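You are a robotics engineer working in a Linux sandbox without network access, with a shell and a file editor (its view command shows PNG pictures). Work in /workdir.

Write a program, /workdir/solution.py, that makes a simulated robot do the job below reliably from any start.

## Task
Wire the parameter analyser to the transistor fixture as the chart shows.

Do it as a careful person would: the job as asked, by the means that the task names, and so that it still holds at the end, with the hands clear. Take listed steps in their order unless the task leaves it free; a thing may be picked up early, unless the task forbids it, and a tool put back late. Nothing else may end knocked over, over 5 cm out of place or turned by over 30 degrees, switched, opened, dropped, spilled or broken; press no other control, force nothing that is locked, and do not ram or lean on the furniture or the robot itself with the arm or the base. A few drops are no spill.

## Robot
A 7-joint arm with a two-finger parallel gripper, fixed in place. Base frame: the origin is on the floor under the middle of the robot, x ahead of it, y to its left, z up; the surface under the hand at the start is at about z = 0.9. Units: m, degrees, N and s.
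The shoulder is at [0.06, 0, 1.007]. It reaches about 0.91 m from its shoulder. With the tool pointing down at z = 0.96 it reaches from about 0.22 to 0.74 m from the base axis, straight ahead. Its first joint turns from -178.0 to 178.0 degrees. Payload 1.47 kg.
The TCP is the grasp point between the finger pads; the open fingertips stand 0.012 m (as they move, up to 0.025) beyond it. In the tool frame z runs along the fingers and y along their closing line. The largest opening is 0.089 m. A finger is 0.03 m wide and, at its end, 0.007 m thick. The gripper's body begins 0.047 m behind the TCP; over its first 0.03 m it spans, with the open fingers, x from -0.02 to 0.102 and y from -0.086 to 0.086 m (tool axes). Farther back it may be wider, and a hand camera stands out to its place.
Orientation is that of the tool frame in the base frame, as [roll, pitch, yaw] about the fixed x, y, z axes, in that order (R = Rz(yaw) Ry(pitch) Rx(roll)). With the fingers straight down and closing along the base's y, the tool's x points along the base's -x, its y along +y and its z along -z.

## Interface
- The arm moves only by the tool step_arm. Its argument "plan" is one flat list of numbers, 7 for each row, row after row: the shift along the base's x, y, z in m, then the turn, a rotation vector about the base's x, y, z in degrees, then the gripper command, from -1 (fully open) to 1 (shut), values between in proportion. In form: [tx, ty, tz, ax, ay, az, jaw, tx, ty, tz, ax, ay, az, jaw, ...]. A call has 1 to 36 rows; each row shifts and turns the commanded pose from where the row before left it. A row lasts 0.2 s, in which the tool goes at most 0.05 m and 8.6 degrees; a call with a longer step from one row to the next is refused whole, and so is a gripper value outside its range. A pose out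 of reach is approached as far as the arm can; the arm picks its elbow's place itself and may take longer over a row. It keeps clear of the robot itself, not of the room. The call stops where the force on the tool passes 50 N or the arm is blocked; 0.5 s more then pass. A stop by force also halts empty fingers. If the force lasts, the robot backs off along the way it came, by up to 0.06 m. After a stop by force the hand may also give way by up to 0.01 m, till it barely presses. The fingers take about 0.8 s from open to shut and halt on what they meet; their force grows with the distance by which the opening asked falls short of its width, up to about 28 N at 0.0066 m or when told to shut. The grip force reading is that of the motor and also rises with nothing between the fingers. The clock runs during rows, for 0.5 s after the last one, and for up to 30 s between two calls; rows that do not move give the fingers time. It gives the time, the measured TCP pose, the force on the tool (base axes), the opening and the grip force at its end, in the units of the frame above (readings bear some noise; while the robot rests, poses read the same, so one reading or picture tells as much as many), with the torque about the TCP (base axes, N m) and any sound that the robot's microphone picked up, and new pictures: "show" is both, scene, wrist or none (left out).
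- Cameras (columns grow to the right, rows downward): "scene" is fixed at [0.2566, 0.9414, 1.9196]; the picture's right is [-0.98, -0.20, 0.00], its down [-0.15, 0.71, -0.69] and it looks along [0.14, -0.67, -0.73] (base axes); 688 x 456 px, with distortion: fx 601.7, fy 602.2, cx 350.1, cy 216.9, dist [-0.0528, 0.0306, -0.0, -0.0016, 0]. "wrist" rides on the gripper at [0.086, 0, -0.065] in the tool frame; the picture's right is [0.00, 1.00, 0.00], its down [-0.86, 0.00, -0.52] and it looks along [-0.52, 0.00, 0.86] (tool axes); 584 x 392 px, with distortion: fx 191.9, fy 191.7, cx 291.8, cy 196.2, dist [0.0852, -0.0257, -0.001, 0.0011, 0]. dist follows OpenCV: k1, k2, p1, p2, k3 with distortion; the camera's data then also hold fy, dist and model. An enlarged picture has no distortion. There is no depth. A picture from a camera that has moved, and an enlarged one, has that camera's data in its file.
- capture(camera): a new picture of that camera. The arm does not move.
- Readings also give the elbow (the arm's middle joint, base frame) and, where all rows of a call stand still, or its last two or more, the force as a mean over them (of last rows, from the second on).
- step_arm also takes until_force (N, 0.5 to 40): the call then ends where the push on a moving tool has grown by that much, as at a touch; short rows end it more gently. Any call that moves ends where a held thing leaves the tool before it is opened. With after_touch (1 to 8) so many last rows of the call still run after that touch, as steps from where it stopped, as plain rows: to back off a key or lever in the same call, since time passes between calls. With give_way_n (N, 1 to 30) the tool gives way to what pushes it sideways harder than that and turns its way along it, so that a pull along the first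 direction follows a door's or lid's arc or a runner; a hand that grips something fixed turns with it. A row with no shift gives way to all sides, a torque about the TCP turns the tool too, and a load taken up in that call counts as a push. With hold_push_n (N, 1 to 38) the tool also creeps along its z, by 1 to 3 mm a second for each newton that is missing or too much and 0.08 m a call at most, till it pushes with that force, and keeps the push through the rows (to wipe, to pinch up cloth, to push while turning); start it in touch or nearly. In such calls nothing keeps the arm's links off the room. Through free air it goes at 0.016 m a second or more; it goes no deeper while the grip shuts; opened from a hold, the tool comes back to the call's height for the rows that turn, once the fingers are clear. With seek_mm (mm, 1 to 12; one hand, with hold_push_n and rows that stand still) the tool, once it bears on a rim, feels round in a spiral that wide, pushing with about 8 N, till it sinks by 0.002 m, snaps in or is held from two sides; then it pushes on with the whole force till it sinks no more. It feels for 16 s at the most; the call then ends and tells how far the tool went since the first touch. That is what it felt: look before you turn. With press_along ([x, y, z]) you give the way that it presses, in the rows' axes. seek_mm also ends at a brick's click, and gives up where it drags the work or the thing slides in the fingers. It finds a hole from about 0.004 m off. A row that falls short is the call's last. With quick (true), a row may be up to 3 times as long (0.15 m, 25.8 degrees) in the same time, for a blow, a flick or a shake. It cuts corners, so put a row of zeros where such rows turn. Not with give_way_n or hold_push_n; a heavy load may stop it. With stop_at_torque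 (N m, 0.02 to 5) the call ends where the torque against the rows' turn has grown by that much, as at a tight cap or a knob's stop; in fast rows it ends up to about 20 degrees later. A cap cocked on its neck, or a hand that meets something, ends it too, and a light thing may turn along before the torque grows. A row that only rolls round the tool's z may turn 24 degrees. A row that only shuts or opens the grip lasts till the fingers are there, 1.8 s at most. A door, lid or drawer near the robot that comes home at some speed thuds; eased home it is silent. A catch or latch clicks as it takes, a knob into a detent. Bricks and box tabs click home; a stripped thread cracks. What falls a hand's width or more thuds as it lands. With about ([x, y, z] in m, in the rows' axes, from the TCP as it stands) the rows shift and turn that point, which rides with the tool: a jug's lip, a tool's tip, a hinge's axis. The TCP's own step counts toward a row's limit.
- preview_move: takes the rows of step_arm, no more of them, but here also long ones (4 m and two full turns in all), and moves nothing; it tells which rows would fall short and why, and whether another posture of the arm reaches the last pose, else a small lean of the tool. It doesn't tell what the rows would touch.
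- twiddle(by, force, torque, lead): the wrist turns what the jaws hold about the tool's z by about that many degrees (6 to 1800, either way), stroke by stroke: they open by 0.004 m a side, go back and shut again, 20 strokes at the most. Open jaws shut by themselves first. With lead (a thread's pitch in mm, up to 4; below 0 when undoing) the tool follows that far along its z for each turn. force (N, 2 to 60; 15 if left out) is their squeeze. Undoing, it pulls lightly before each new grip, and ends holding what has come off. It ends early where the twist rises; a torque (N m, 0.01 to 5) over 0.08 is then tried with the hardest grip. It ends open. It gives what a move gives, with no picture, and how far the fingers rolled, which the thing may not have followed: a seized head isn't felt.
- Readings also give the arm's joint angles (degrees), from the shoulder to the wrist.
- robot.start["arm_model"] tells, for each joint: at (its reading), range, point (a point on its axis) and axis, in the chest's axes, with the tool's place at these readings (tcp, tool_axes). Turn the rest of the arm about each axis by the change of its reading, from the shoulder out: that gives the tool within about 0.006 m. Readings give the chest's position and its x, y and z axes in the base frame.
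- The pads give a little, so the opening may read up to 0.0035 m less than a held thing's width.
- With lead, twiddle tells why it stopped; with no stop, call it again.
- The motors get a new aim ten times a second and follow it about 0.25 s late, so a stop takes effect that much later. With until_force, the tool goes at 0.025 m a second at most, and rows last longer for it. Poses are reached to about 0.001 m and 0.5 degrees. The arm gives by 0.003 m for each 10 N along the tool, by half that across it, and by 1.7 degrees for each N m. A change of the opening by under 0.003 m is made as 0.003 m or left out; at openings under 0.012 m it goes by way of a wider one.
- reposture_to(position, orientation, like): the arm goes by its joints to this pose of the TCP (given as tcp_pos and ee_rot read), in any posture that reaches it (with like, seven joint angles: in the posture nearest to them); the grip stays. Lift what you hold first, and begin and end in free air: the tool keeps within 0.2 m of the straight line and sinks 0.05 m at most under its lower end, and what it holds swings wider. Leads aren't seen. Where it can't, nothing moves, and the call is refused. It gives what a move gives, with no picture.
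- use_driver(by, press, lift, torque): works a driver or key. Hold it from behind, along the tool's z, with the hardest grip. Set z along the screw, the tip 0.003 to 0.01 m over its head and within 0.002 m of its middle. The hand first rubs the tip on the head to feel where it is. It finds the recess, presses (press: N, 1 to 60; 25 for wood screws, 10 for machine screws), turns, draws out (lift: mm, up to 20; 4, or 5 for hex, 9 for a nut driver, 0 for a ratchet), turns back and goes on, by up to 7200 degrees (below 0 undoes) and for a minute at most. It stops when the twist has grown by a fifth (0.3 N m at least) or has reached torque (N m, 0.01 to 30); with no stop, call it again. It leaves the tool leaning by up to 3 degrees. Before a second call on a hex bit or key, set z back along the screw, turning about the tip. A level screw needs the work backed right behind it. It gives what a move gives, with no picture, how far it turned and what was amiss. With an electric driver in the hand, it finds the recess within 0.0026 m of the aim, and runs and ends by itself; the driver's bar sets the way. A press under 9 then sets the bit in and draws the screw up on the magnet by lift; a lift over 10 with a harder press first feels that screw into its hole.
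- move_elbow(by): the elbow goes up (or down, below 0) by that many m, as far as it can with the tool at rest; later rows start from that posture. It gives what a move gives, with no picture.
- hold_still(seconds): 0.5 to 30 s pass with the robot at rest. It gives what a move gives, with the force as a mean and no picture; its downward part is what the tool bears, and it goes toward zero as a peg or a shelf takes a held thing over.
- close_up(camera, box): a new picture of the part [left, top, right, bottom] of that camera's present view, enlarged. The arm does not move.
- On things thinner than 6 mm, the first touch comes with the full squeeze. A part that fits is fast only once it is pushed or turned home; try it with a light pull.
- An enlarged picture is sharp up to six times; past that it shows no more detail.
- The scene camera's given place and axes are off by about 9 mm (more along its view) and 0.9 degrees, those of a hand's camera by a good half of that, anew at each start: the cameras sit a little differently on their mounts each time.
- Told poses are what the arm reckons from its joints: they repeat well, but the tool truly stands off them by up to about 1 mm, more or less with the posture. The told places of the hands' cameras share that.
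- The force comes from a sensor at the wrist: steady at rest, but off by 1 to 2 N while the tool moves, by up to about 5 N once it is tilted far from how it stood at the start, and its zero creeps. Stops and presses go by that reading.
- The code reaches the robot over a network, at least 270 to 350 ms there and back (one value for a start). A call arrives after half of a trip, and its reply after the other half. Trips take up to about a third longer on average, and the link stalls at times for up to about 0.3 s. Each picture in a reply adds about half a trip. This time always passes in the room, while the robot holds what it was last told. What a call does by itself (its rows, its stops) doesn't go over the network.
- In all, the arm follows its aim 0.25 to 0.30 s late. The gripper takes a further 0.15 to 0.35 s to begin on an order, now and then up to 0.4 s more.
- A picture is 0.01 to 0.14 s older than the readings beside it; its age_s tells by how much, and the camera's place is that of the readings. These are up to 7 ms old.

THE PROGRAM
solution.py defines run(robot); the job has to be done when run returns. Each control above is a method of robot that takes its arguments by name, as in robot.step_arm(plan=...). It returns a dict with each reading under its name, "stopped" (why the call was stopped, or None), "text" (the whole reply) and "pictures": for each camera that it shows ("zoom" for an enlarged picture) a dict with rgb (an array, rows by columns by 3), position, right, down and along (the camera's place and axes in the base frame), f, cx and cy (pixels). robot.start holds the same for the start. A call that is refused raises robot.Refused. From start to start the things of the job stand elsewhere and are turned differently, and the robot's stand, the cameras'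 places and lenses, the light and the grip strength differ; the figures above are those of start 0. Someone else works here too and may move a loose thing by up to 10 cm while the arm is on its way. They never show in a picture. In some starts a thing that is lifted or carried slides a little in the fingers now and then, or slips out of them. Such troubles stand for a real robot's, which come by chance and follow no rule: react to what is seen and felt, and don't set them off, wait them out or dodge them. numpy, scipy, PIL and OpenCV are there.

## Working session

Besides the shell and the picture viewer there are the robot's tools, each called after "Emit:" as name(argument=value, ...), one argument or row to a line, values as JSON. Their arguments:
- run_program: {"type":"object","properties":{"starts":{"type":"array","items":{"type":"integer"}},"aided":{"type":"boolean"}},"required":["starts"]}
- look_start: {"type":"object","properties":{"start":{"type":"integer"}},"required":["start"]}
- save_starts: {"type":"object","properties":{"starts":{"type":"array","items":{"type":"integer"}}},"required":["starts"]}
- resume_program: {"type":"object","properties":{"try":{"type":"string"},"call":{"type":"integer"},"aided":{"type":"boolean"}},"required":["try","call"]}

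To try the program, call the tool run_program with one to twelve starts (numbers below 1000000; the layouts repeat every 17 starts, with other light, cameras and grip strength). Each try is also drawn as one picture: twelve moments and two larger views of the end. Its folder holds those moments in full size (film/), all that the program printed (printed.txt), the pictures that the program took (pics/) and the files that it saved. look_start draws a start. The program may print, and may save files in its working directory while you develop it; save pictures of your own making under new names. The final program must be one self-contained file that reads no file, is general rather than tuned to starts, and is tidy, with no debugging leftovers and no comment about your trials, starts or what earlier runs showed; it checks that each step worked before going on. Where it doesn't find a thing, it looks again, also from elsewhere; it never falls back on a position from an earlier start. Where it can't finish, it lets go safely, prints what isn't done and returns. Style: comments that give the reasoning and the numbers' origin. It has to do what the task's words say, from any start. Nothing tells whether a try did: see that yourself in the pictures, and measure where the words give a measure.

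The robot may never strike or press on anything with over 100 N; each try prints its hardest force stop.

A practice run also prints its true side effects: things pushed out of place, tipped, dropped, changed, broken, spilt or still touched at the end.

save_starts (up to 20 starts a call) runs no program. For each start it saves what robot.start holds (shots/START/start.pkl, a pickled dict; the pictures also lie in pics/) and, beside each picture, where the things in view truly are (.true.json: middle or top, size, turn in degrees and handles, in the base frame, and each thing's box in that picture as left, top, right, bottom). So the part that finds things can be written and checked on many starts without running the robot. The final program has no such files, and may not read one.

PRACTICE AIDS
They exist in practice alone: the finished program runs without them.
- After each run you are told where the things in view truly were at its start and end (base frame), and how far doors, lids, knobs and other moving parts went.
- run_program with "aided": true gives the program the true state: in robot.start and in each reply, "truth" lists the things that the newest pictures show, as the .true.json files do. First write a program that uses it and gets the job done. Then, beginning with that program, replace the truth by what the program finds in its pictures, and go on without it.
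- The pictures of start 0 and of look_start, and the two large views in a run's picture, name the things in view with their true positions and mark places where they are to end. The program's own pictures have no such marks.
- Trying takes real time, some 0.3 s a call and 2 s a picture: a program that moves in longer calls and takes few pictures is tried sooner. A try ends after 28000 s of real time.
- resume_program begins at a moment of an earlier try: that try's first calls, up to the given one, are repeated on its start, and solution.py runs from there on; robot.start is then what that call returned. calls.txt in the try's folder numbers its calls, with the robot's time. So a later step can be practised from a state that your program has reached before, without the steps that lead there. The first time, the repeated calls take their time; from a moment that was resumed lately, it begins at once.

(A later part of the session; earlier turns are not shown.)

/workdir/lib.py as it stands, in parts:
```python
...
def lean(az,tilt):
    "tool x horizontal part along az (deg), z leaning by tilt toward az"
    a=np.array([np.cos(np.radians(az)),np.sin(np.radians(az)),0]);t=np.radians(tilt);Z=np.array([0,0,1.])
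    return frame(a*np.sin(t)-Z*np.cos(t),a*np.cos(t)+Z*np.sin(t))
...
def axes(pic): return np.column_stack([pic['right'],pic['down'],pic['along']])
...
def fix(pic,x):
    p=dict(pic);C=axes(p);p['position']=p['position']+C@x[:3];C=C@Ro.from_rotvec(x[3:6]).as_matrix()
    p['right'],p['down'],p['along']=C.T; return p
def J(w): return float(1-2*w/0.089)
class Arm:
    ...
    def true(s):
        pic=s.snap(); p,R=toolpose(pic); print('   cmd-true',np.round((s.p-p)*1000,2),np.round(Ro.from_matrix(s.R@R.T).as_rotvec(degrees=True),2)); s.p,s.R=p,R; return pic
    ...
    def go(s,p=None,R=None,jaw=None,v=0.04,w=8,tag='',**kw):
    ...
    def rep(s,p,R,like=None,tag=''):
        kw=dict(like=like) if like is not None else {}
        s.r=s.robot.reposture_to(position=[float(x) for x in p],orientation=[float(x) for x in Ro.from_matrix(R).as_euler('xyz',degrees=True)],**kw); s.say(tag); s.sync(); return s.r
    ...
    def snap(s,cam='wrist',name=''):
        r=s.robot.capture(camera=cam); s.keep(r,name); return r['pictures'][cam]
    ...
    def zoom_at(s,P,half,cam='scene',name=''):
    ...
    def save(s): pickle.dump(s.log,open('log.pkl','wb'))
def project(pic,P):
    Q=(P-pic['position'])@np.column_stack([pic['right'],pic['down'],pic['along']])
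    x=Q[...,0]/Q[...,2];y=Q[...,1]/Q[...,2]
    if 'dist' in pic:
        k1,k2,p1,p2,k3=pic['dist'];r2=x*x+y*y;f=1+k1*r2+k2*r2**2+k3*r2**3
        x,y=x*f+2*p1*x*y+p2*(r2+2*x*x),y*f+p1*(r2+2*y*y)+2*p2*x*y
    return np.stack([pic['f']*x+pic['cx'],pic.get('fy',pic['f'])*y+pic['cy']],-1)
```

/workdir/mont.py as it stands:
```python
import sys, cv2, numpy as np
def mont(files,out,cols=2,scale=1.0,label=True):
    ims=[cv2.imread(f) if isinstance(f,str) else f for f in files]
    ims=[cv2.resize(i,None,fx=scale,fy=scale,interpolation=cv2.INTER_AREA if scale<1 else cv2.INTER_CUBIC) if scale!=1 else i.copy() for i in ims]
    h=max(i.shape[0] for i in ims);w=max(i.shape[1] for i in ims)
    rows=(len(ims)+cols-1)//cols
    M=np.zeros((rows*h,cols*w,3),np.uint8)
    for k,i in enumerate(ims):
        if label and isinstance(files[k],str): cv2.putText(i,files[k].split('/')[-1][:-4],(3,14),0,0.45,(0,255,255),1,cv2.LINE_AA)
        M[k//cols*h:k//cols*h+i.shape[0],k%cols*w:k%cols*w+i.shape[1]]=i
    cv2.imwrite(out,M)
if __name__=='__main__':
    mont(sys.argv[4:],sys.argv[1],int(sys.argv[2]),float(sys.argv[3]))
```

View /workdir/v/a.png

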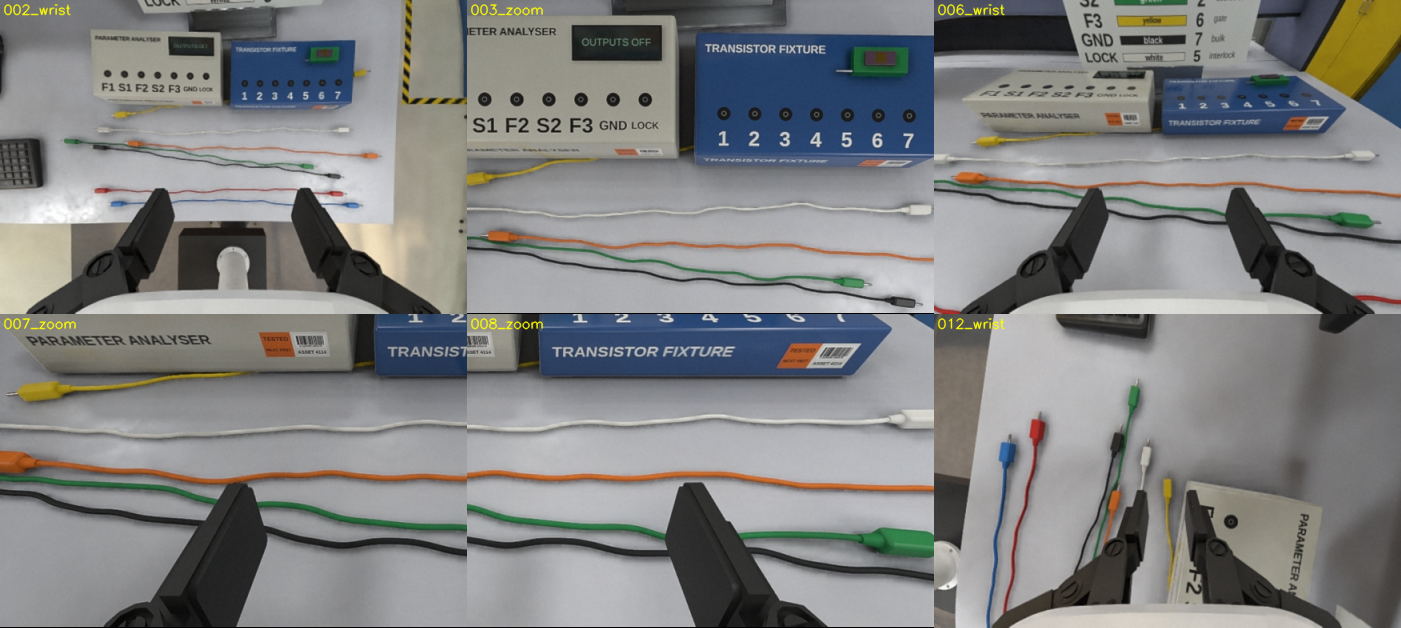

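```bash
cd /workdir
cat > exp4.py <<'EOF'
def run(robot):
    A=Arm(robot)
    A.say=lambda tag='': print(tag,A.r['tcp_pos'],A.r['wrist_force'],A.r['gripper_width'],(A.r['stopped'] or '')[:30],A.r.get('heard',''),A.r['joint angles'])
    al=30
    Z=np.array([0,0,1.]); yaw=-80; a=np.array([np.cos(np.radians(yaw)),np.sin(np.radians(yaw)),0]); C=np.array([0.656,-0.409,0.9065])
    A.rep([0.45,0,1.25],lean(0,30),like=[0,-20,0,80,0,80,0]); A.snap()
    R=lean(yaw,al)
    corner=np.array([-0.015,0,0.024])
    G=C+a*(-0.012)+Z*(0.001-0.0065)-R@corner
    A.go(G+Z*0.12,R,J(0.03)); A.true()
    A.go(G,R,until_force=5); A.go(jaw=1); A.snap()
    A.go(A.p+Z*0.005)
    for k in range(6):
        A.go(A.p+np.array([-0.04,0,0]),until_force=8)
        if k%2: A.zoom_at([0.6,-0.1,0.9],130)
    for k in range(6):
        A.go(A.p+np.array([-0.02,-0.02,0.0]),until_force=8)
        if k%2: A.zoom_at([0.6,-0.1,0.9],130)
    A.snap('scene')
EOF
cat lib.py exp4.py > solution.py
```

```text
(no output)
```

Emit:
run_program(
  starts=[10],
)

```text
start 10: the program ran to its end; ended at 48 s after 28 calls; force stops 0; side effects: iv yellow lead b is still touched; picture: runs/008_start10/film.png
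truly, at the start (base frame, m): red lead middle [0.317, 0.044, 0.903]; red plug middle [0.28, 0.374, 0.906], turned 6.0 degrees; red plug middle [0.351, -0.286, 0.906], turned -176.0 degrees; orange lead middle [0.435, -0.097, 0.902]; orange plug middle [0.441, 0.234, 0.906], turned -1.0 degrees; orange plug middle [0.425, -0.429, 0.906], turned 179.0 degrees; blue lead middle [0.331, -0.005, 0.902]; blue plug middle [0.342, 0.315, 0.906], turned 4.0 degrees; blue plug middle [0.307, -0.322, 0.906], turned -172.0 degrees; green lead middle [0.408, 0.008, 0.903]; green plug middle [0.406, 0.339, 0.906], turned 2.0 degrees; green plug middle [0.373, -0.322, 0.907], turned 168.0 degrees; yellow lead middle [0.597, -0.082, 0.902]; yellow plug middle [0.541, 0.245, 0.906], turned 10.0 degrees; yellow plug middle [0.656, -0.409, 0.907], turned -170.0 degrees; black lead middle [0.384, -0.097, 0.902]
truly, at the end (base frame, m): red lead middle [0.317, 0.044, 0.903]; red plug middle [0.28, 0.374, 0.906], turned 6.0 degrees; red plug middle [0.351, -0.286, 0.906], turned -176.0 degrees; orange lead middle [0.433, -0.097, 0.902]; orange plug middle [0.441, 0.234, 0.906], turned -1.0 degrees; orange plug middle [0.424, -0.429, 0.906], turned -176.0 degrees; blue lead middle [0.331, -0.005, 0.902]; blue plug middle [0.342, 0.315, 0.906], turned 4.0 degrees; blue plug middle [0.307, -0.322, 0.906], turned -172.0 degrees; green lead middle [0.408, 0.008, 0.903]; green plug middle [0.406, 0.339, 0.906], turned 2.0 degrees; green plug middle [0.373, -0.322, 0.907], turned 168.0 degrees; yellow lead middle [0.544, -0.08, 0.902]; yellow plug middle [0.541, 0.244, 0.906], turned 10.0 degrees; yellow plug middle [0.446, -0.384, 0.908], turned -168.0 degrees; black lead middle [0.384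, -0.097, 0.902]
 [0.4496, 0.0004, 1.2498] [0.5, -0.3, -0.2] 0.0888   [0.2, -33.8, 0.0, 112.0, -0.3, 71.7, 0.2]
 [0.6547, -0.3993, 1.0511] [0.6, 0.2, -0.2] 0.03   [-21.5, 36.2, -9.5, 61.6, -19.3, 64.5, 57.3]
   cmd-true [-0.99  1.69 -1.64] [-0.27  0.03 -0.01]
 [0.6534, -0.3971, 0.9294] [1.1, 0.4, 1.1] 0.03   [-19.9, 38.0, -11.6, 78.6, -22.4, 46.7, 65.2]
 [0.6528, -0.3975, 0.9293] [-0.4, 0.1, 3.3] 0.0132   [-19.9, 38.0, -11.6, 78.6, -22.5, 46.8, 65.2]
 [0.6533, -0.3967, 0.9328] [0.9, 0.0, -0.3] 0.0132   [-19.9, 37.8, -11.6, 78.3, -22.4, 47.2, 65.0]
 [0.6164, -0.3934, 0.9328] [4.4, 4.7, -1.7] 0.0132   [-19.8, 30.5, -12.7, 90.1, -23.9, 42.3, 65.6]
 [0.5803, -0.3884, 0.9323] [8.4, 8.5, -2.5] 0.0132   [-19.8, 24.0, -13.9, 100.2, -25.8, 38.1, 66.1]
 [0.5425, -0.3863, 0.9318] [10.5, 11.8, -3.1] 0.0132   [-20.2, 18.0, -15.3, 109.0, -27.7, 34.7, 66.1]
 [0.5043, -0.3843, 0.9324] [12.9, 14.5, -4.2] 0.0132   [-20.8, 12.1, -16.8, 117.1, -30.0, 31.7, 65.7]
 [0.4676, -0.3818, 0.9323] [15.6, 19.3, -3.7] 0.0132   [-21.7, 6.5, -18.4, 124.2, -32.3, 29.2, 64.8]
 [0.4419, -0.3748, 0.9316] [5.5, 6.7, -1.5] 0.0132 stopped in row 1: the force on  [-22.0, 2.0, -19.6, 129.8, -33.9, 27.3, 63.9]
 [0.4422, -0.3737, 0.9313] [4.5, 4.9, -1.3] 0.0132 stopped in row 1: the force on  [-22.0, 1.9, -19.6, 129.9, -33.5, 27.1, 63.4]
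 [0.4419, -0.3734, 0.931] [4.1, 4.3, -1.3] 0.0132 stopped in row 1: the force on  [-22.0, 1.9, -19.6, 129.9, -33.8, 27.3, 63.8]
 [0.4424, -0.3735, 0.9315] [4.1, 4.0, -1.2] 0.0132 stopped in row 1: the force on  [-21.9, 2.0, -19.6, 129.7, -33.6, 27.5, 63.7]
 [0.4422, -0.3735, 0.9312] [4.3, 4.3, -0.9] 0.0132 stopped in row 1: the force on  [-21.9, 2.0, -19.6, 129.7, -33.6, 27.6, 63.7]
 [0.4424, -0.3737, 0.9314] [3.7, 4.4, -1.3] 0.0132 stopped in row 1: the force on  [-21.9, 2.0, -19.6, 129.7, -33.2, 27.4, 63.2]
 [0.4421, -0.374, 0.9307] [3.4, 4.4, -1.1] 0.0132 stopped in row 1: the force on  [-22.0, 1.9, -19.8, 130.1, -33.7, 26.7, 63.7]
```

```bash
cd /workdir && P=runs/008_start10/pics; python3 mont.py v/a.png 3 0.7 $(ls $P/*.png | sed -n '3,5p;7,12p')
```

```text
(no output)
```

View /workdir/v/a.png

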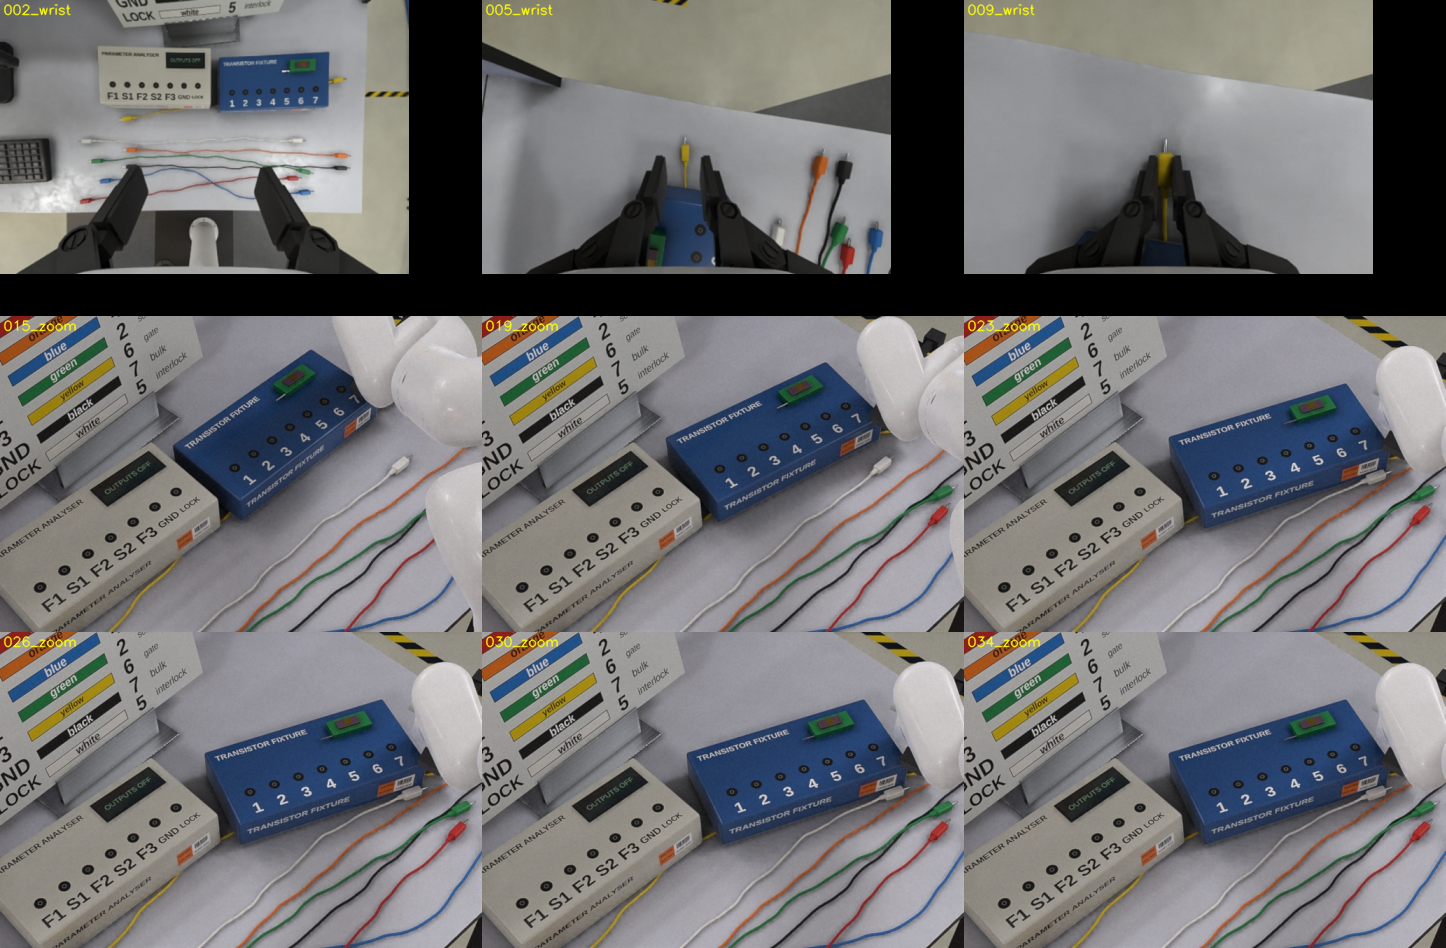

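```bash
cd /workdir
cat > exp4.py <<'EOF'
def run(robot):
    A=Arm(robot)
    A.say=lambda tag='': print(tag,A.r['tcp_pos'],A.r['wrist_force'],A.r['gripper_width'],(A.r['stopped'] or '')[:10],A.r.get('heard',''))
    al=10
    Z=np.array([0,0,1.]); yaw=100; a=np.array([np.cos(np.radians(yaw)),np.sin(np.radians(yaw)),0]); C=np.array([0.541,0.245,0.9065])
    A.rep([0.45,0,1.25],lean(0,30),like=[0,-20,0,80,0,80,0]); A.snap()
    R=lean(yaw,al)
    corner=np.array([-0.015,0,0.024])
    G=C+a*(-0.018)+Z*(0.001-0.0065)-R@corner
    A.go(G+Z*0.12,R,J(0.03)); A.true()
    A.go(G,R,until_force=5); A.go(jaw=1); A.snap()
    A.go([0.50,0.12,1.0])
    for k in range(44):
        F=np.array(A.r['wrist_force']); T=np.linalg.norm(F)
        d=np.array([-0.3,0,0.6])*np.clip((12-T)/12,-1,1)*0.025+np.array([0,-0.012,0])
        A.go(A.p+d,tag=k)
        if k%5==4: A.zoom_at([0.6,-0.1,0.95],160)
        if A.p[2]>1.35 or A.r['gripper_width']<0.005: break
    A.snap('scene')
EOF
cat lib.py exp4.py > solution.py
```

```text
(no output)
```

Emit:
run_program(
  starts=[10],
)

```text
start 10: the program ran to its end; ended at 19 s after 10 calls; force stops 0; side effects: none; picture: runs/009_start10/film.png
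truly, at the start (base frame, m): red lead middle [0.317, 0.044, 0.903]; red plug middle [0.28, 0.374, 0.906], turned 6.0 degrees; red plug middle [0.351, -0.286, 0.906], turned -176.0 degrees; orange lead middle [0.435, -0.097, 0.902]; orange plug middle [0.441, 0.234, 0.906], turned -1.0 degrees; orange plug middle [0.425, -0.429, 0.906], turned 179.0 degrees; blue lead middle [0.331, -0.005, 0.902]; blue plug middle [0.342, 0.315, 0.906], turned 4.0 degrees; blue plug middle [0.307, -0.322, 0.906], turned -172.0 degrees; green lead middle [0.408, 0.008, 0.903]; green plug middle [0.406, 0.339, 0.906], turned 2.0 degrees; green plug middle [0.373, -0.322, 0.907], turned 168.0 degrees; yellow lead middle [0.597, -0.082, 0.902]; yellow plug middle [0.541, 0.245, 0.906], turned 10.0 degrees; yellow plug middle [0.656, -0.409, 0.907], turned -170.0 degrees; black lead middle [0.384, -0.097, 0.902]
truly, at the end (base frame, m): red lead middle [0.317, 0.044, 0.903]; red plug middle [0.28, 0.374, 0.906], turned 6.0 degrees; orange lead middle [0.435, -0.097, 0.902]; orange plug middle [0.441, 0.234, 0.906], turned -1.0 degrees; orange plug middle [0.425, -0.429, 0.906], turned 179.0 degrees; blue lead middle [0.331, -0.005, 0.902]; blue plug middle [0.342, 0.315, 0.906], turned 4.0 degrees; green lead middle [0.408, 0.008, 0.903]; green plug middle [0.406, 0.339, 0.906], turned 2.0 degrees; yellow lead middle [0.597, -0.082, 0.902]; yellow plug middle [0.541, 0.245, 0.906], turned 10.0 degrees; yellow plug middle [0.656, -0.409, 0.907], turned -170.0 degrees; black lead middle [0.384, -0.097, 0.902]; black plug middle [0.387, 0.235, 0.906], turned 0.0 degrees; white lead middle [0.47, 0.035, 0.902]; white plug middle [0.47, 0.367, 0.906], turned 0.0 degrees
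 [0.4498, 0.0001, 1.2501] [0.5, -0.3, 0.0] 0.0888  
 [0.5425, 0.2383, 1.0469] [-0.2, -0.4, -0.3] 0.03  
   cmd-true [-0.57 -0.86  0.1 ] [-0.34  0.11 -0.04]
 [0.5416, 0.2372, 0.9527] [-0.9, -0.9, 0.4] 0.0297 stopped in 
 [0.5417, 0.2373, 0.9528] [0.2, -0.5, -0.1] 0.0  
 [0.4998, 0.1198, 1.0004] [0.2, -0.3, 0.0] 0.0  
0 [0.4929, 0.108, 1.0137] [0.0, -0.6, -0.2] 0.0
```

```bash
cd /workdir && P=runs/009_start10/pics; python3 mont.py v/a.png 3 0.7 $(ls $P/*.png | sed -n '7,15p')
```

```text
Traceback (most recent call last):
  File "/workdir/mont.py", line 13, in <module>
    mont(sys.argv[4:],sys.argv[1],int(sys.argv[2]),float(sys.argv[3]))
    ~~~~^^^^^^^^^^^^^^^^^^^^^^^^^^^^^^^^^^^^^^^^^^^^^^^^^^^^^^^^^^^^^^
  File "/workdir/mont.py", line 5, in mont
    h=max(i.shape[0] for i in ims);w=max(i.shape[1] for i in ims)
ValueError: max() iterable argument is empty
```

View /workdir/v/a.png

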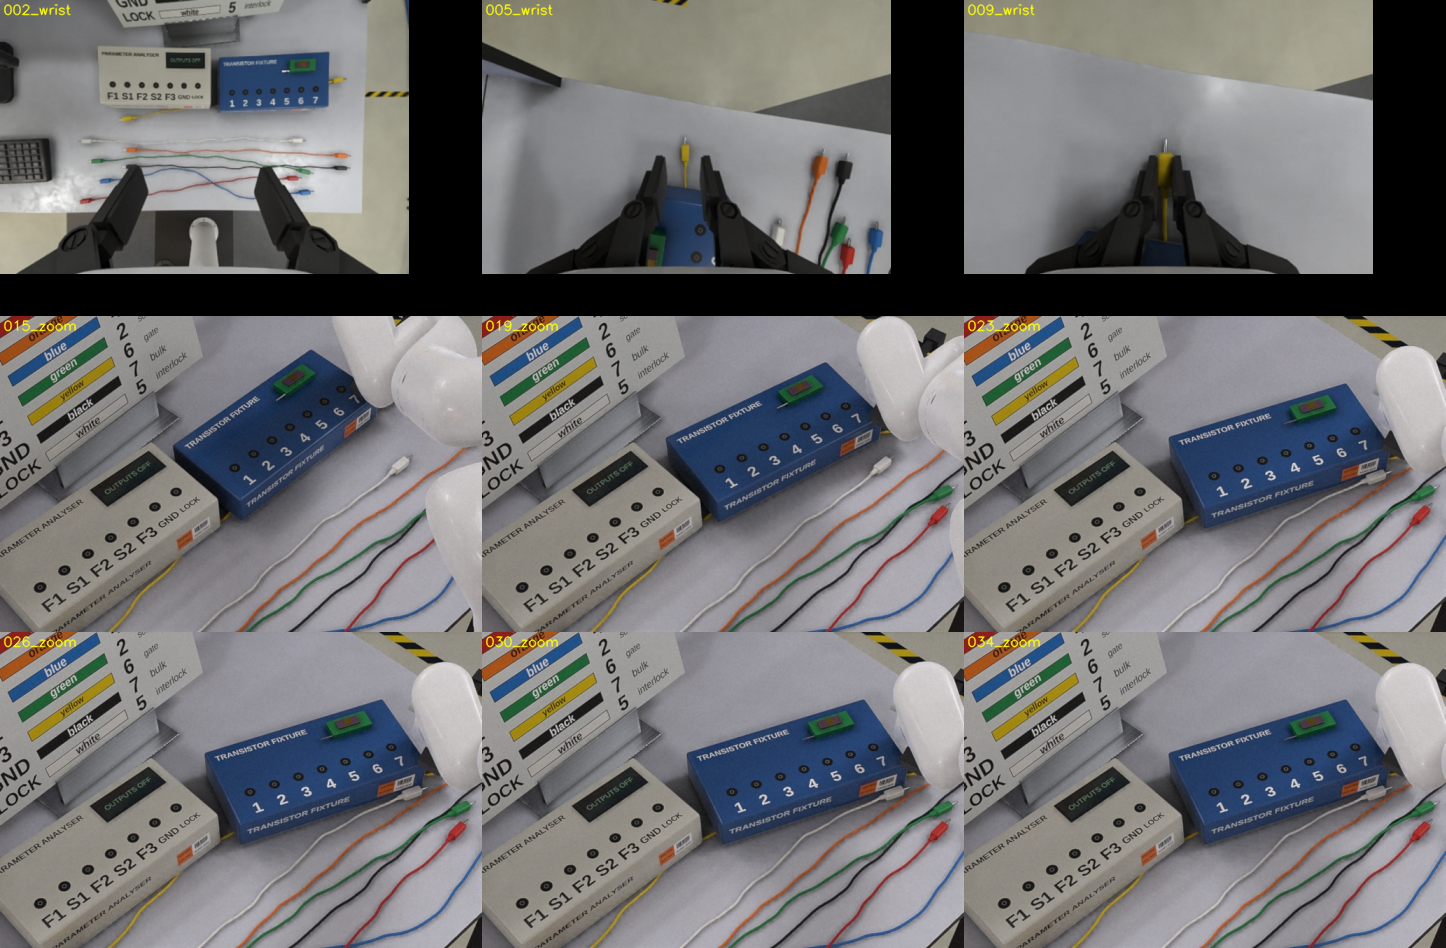

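```bash
cd /workdir && cat > exp5.py <<'EOF'
def run(robot):
    A=Arm(robot)
    A.say=lambda tag='': None
    c=robot.start['pictures']['scene']['position']; P=np.array([0.45,0.15,1.1]); d=c-P; az=np.degrees(np.arctan2(d[1],d[0]))
    A.rep([0.45,0,1.25],lean(0,30),like=[0,-20,0,80,0,80,0])
    A.go(P,lean(az,0),J(0.013))
    for w in (0.013,0.035):
        A.go(jaw=J(w)); A.true(); A.zoom_at(A.p+[0,0,0.06],110,name='front')
    A.go(P,lean(az-90,0),J(0.013)); A.true(); A.zoom_at(A.p+[0,0,0.06],110,name='side')
    A.save()
EOF
cat lib.py exp5.py > solution.py
```

```text
(no output)
```

Emit:
run_program(
  starts=[12],
)

```text
start 12: the program ran to its end; ended at 17 s after 12 calls; force stops 0; side effects: none; picture: runs/010_start12/film.png
truly, at the start (base frame, m): red lead middle [0.286, 0.089, 0.902]; red plug middle [0.302, 0.42, 0.906], turned 0.0 degrees; red plug middle [0.273, -0.242, 0.906], turned 178.0 degrees; orange lead middle [0.446, 0.013, 0.903]; orange plug middle [0.456, 0.338, 0.906], turned 11.0 degrees; orange plug middle [0.447, -0.313, 0.906], turned 177.0 degrees; blue lead middle [0.28, 0.07, 0.903]; blue plug middle [0.27, 0.398, 0.906], turned -11.0 degrees; blue plug middle [0.303, -0.26, 0.906], turned -177.0 degrees; green lead middle [0.379, 0.112, 0.902]; green plug middle [0.349, 0.44, 0.906], turned 12.0 degrees; green plug middle [0.397, -0.219, 0.906], turned -176.0 degrees; yellow lead middle [0.512, 0.101, 0.902]; yellow plug middle [0.505, 0.433, 0.906], turned 1.0 degrees; yellow plug middle [0.521, -0.231, 0.906], turned -179.0 degrees; black lead middle [0.369, -0.064, 0.902]
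truly, at the end (base frame, m): red lead middle [0.286, 0.089, 0.902]; red plug middle [0.302, 0.42, 0.906], turned 0.0 degrees; red plug middle [0.273, -0.242, 0.906], turned 178.0 degrees; orange lead middle [0.446, 0.013, 0.903]; orange plug middle [0.456, 0.338, 0.906], turned 11.0 degrees; orange plug middle [0.447, -0.313, 0.906], turned 177.0 degrees; blue lead middle [0.28, 0.07, 0.903]; blue plug middle [0.27, 0.398, 0.906], turned -11.0 degrees; blue plug middle [0.303, -0.26, 0.906], turned -177.0 degrees; green lead middle [0.379, 0.112, 0.902]; green plug middle [0.349, 0.44, 0.906], turned 12.0 degrees; green plug middle [0.397, -0.219, 0.906], turned -176.0 degrees; yellow lead middle [0.512, 0.101, 0.902]; yellow plug middle [0.505, 0.433, 0.906], turned 1.0 degrees; yellow plug middle [0.521, -0.231, 0.906], turned -179.0 degrees; black lead middle [0.369, -0.064, 0.902]
   cmd-true [-0.27 -0.51 -0.18] [ 0.15 -0.11  0.04]
   cmd-true [0.01 0.   0.  ] [ 0.   -0.01  0.  ]
   cmd-true [-1.02 -0.28 -0.37] [ 0.1  -0.09 -0.1 ]
```

```bash
cd /workdir && cat > m2.py <<'EOF'
from lib import *
L=pickle.load(open('runs/010_start12/log.pkl','rb'))
ims=[]
for l in L:
    if l['cam']!='zoom': continue
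    a=l['R'][:,1] if l['name']=='front' else l['R'][:,0]
    S,T=np.meshgrid(np.arange(-0.18,0.05,4e-4),np.arange(-0.11,0.11,4e-4),indexing='ij')
    uv=project(l['pic'],l['p']+S[...,None]*l['R'][:,2]+T[...,None]*a).astype(np.float32)
    im=cv2.remap(l['pic']['rgb'],uv[...,0],uv[...,1],cv2.INTER_CUBIC)[...,::-1].copy()
    im=(255*(im/255.)**0.6).astype(np.uint8)
    im[::25,::2]=(im[::25,::2]*0.6+[0,0,100]).astype(np.uint8); im[::2,::25]=(im[::2,::25]*0.6+[0,0,100]).astype(np.uint8); im[450]=[0,255,0]; im[:,275]=[0,255,0]
    ims.append(im)
cv2.imwrite('v/a.png',np.hstack(ims))
EOF
python3 m2.py
```

```text
(no output)
```

View /workdir/v/a.png

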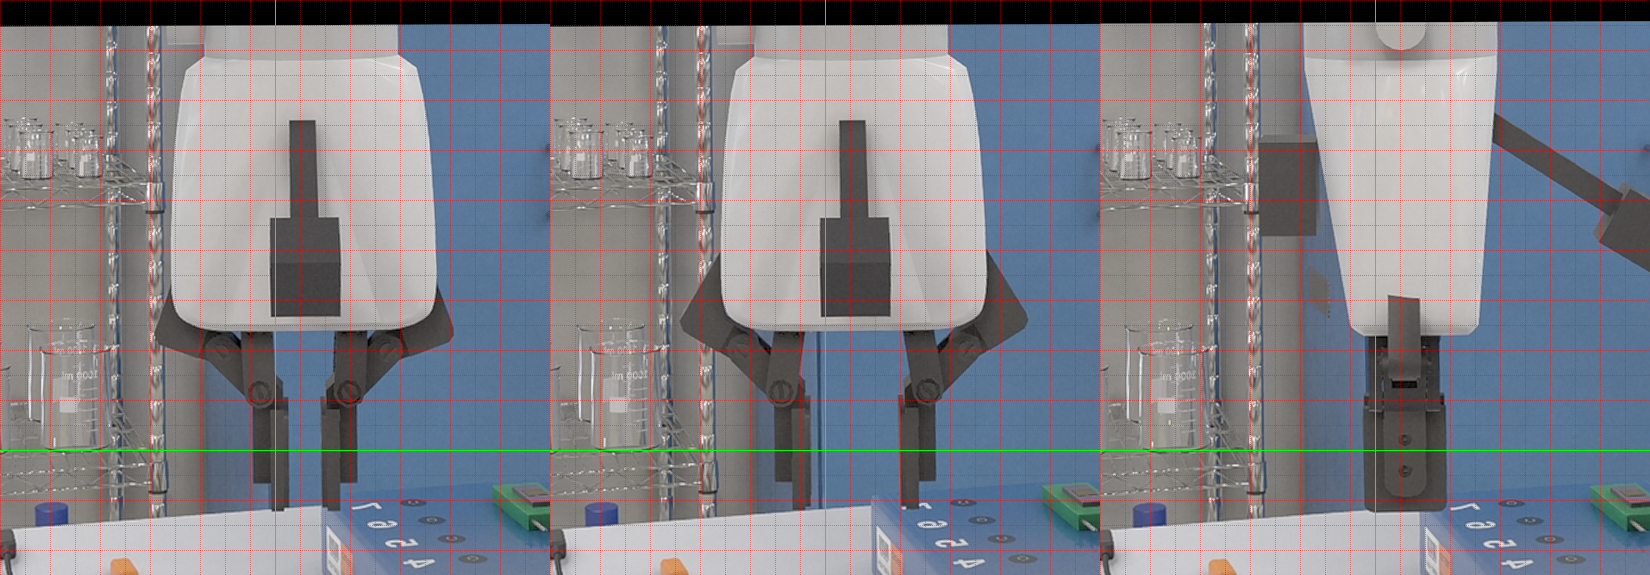

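```bash
cd /workdir
python3 - <<'EOF'
s=open('exp4.py').read()
s=s.replace("al=10","al=45").replace("R=lean(yaw,al)","R=lean(yaw-25,al)").replace("a*(-0.018)","a*(-0.008)").replace("J(0.03)","J(0.034)")
s=s.replace("A.go([0.50,0.12,1.0])","A.go(A.p+[-0.03,-0.03,0.03]); A.go([0.50,0.12,1.02],lean(75,20))")
open('exp4.py','w').write(s)
EOF
cat lib.py exp4.py > solution.py; rm v/a.png
```

```text
(no output)
```

Emit:
run_program(
  starts=[10],
)

```text
start 10: the program ran to its end; ended at 20 s after 11 calls; force stops 0; side effects: none; picture: runs/011_start10/film.png
truly, at the start (base frame, m): red lead middle [0.317, 0.044, 0.903]; red plug middle [0.28, 0.374, 0.906], turned 6.0 degrees; red plug middle [0.351, -0.286, 0.906], turned -176.0 degrees; orange lead middle [0.435, -0.097, 0.902]; orange plug middle [0.441, 0.234, 0.906], turned -1.0 degrees; orange plug middle [0.425, -0.429, 0.906], turned 179.0 degrees; blue lead middle [0.331, -0.005, 0.902]; blue plug middle [0.342, 0.315, 0.906], turned 4.0 degrees; blue plug middle [0.307, -0.322, 0.906], turned -172.0 degrees; green lead middle [0.408, 0.008, 0.903]; green plug middle [0.406, 0.339, 0.906], turned 2.0 degrees; green plug middle [0.373, -0.322, 0.907], turned 168.0 degrees; yellow lead middle [0.597, -0.082, 0.902]; yellow plug middle [0.541, 0.245, 0.906], turned 10.0 degrees; yellow plug middle [0.656, -0.409, 0.907], turned -170.0 degrees; black lead middle [0.384, -0.097, 0.902]
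truly, at the end (base frame, m): red lead middle [0.317, 0.044, 0.903]; red plug middle [0.28, 0.374, 0.906], turned 6.0 degrees; orange lead middle [0.435, -0.097, 0.902]; orange plug middle [0.441, 0.234, 0.906], turned -1.0 degrees; orange plug middle [0.425, -0.429, 0.906], turned 179.0 degrees; blue lead middle [0.331, -0.005, 0.902]; blue plug middle [0.342, 0.315, 0.906], turned 4.0 degrees; green lead middle [0.408, 0.008, 0.903]; green plug middle [0.406, 0.339, 0.906], turned 2.0 degrees; yellow lead middle [0.597, -0.082, 0.902]; yellow plug middle [0.541, 0.245, 0.906], turned 10.0 degrees; yellow plug middle [0.656, -0.409, 0.907], turned -170.0 degrees; black lead middle [0.384, -0.097, 0.902]; black plug middle [0.387, 0.235, 0.906], turned 0.0 degrees; white lead middle [0.47, 0.035, 0.902]; white plug middle [0.47, 0.367, 0.906], turned 0.0 degrees
 [0.4496, 0.0004, 1.2498] [0.5, -0.3, -0.2] 0.0888  
 [0.542, 0.231, 1.0493] [0.2, -0.9, 0.2] 0.0343  
   cmd-true [-0.74 -1.19 -0.69] [-0.23 -0.29  0.05]
 [0.5406, 0.2304, 0.956] [-0.6, -1.2, -0.2] 0.034 stopped in 
 [0.5405, 0.2304, 0.956] [0.2, -1.1, -0.6] 0.0  
 [0.5104, 0.1997, 0.9856] [-0.5, -0.9, -0.4] 0.0  
 [0.5003, 0.1193, 1.0199] [0.5, -0.2, -0.2] 0.0  
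0 [0.4927, 0.1079, 1.0341] [-0.1, 0.3, -0.3] 0.0
```

```bash
cd /workdir && P=runs/011_start10/pics; python3 mont.py v/a.png 3 0.65 $(ls $P/*.png | sed -n '7,15p')
```

```text
Traceback (most recent call last):
  File "/workdir/mont.py", line 13, in <module>
    mont(sys.argv[4:],sys.argv[1],int(sys.argv[2]),float(sys.argv[3]))
    ~~~~^^^^^^^^^^^^^^^^^^^^^^^^^^^^^^^^^^^^^^^^^^^^^^^^^^^^^^^^^^^^^^
  File "/workdir/mont.py", line 5, in mont
    h=max(i.shape[0] for i in ims);w=max(i.shape[1] for i in ims)
ValueError: max() iterable argument is empty
```

View /workdir/v/a.png

```text
The path /workdir/v/a.png does not exist. Please provide a valid path.
```

```bash
cd /workdir && P=runs/011_start10; ls $P/film $P/pics | grep png | tr '\n' ' '; python3 mont.py v/a.png 2 0.9 $P/pics/005_wrist.png $P/pics/00[89]_wrist.png $P/film/06* $P/film/08*
```

```text
00_0s.png 01_0s.png 02_7s.png 03_7s.png 04_12s.png 05_12s.png 06_18s.png 07_18s.png 08_19s.png 09_19s.png 10_20s.png 11_20s.png 000_scene.png 000_wrist.png 002_wrist.png 005_wrist.png 009_wrist.png 014_scene.png 
```

View /workdir/v/a.png

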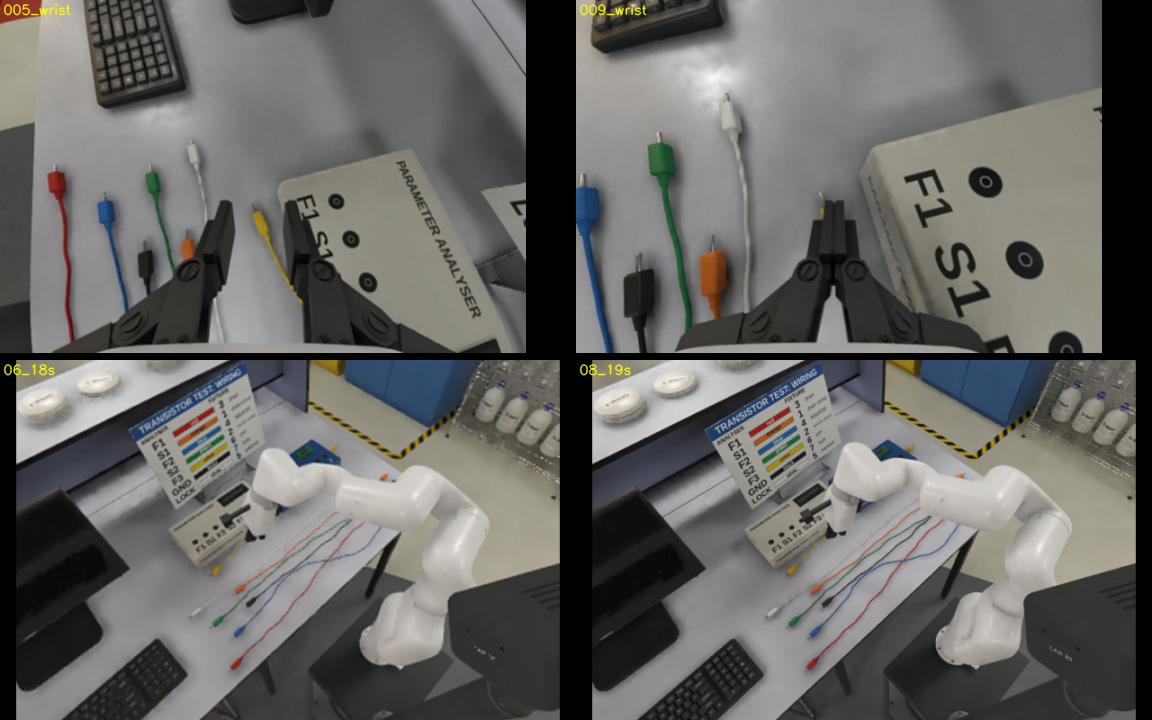

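```bash
cd /workdir
cat > m3.py <<'EOF'
from lib import *
import json
np.set_printoptions(precision=4,suppress=True,linewidth=200)
X=np.array([.0006,-.0028,.0033,.0008,-.0006,.0016])
L=pickle.load(open('runs/003_start1/log.pkl','rb'))
W=[l for l in L if l['cam']=='wrist']
def ortho(pic,O,a,b,ss,ts):
    S,T=np.meshgrid(ss,ts,indexing='ij');P=O+S[...,None]*a+T[...,None]*b
    uv=project(pic,P).astype(np.float32)
    return cv2.remap(pic['rgb'],uv[...,0],uv[...,1],cv2.INTER_CUBIC)[...,::-1].copy()
ims=[]
for k,O in ((2,[0.6245,0.1308,0.970]),(6,[0.6247,-0.209,0.955])):
    im=ortho(fix(W[k]['pic'],X),np.array(O),np.array([1,0,0]),np.array([0,1,0]),np.arange(0.11,-0.06,-4e-4),np.arange(0.16,-0.16,-4e-4))
    im[::25,::3]=[0,0,255]; im[::3,::25]=[0,0,255]; im[275]=[0,255,0]; im[:,400]=[0,255,0]
    ims.append(im)
cv2.imwrite('v/a.png',np.hstack(ims))
def ray(pic,u,v):
    d=axes(pic)@[(u-pic['cx'])/pic['f'],(v-pic['cy'])/pic['f'],1];return d/np.linalg.norm(d)
def hit(pic,u,v,z):
    d=ray(pic,u,v);return pic['position']+d*(z-pic['position'][2])/d[2]
S=lambda i: pickle.load(open(f'shots/{i}/start.pkl','rb'))['pictures']['scene']
print('base0',hit(S(0),500,287,0.74),'mast0',hit(S(0),568,352,0.74),'mast1',hit(S(1),760-688,294,0.74),'mast12',hit(S(12),638,388,0.74))
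# mast top by crossing two planes
def plane(pic,a,b):
    n=np.cross(ray(pic,*a),ray(pic,*b));return n/np.linalg.norm(n),pic['position']
P=[plane(S(0),(568,352),(672,90)),plane(S(1),(72,294),(8,150)),plane(S(12),(638,388),(680,20)),plane(S(6),(574,420),(650,20)),plane(S(2),(150,715-456),(10,490-456))]
for z in (0.8,1.0,1.2,1.4):
    A=np.array([n[:2] for n,p in P[:3]+P[4:]]);b=np.array([n@p-n[2]*z for n,p in P[:3]+P[4:]]);x=np.linalg.lstsq(A,b,rcond=None)[0];print(z,x,A@x-b)
EOF
python3 m3.py
```

```text
base0 [0.077  0.0073 0.74  ] mast0 [-0.0772  0.1584  0.74  ] mast1 [-0.0919  0.2048  0.74  ] mast12 [-0.0915  0.1702  0.74  ]
0.8 [-0.0913  0.1274] [ 0.0059 -0.0117 -0.0106  0.0085]
1.0 [-0.0849  0.1131] [ 0.0048  0.0042 -0.0029 -0.0026]
1.2 [-0.0785  0.0989] [ 0.0037  0.0201  0.0049 -0.0137]
1.4 [-0.0721  0.0846] [ 0.0025  0.0359  0.0127 -0.0247]
```

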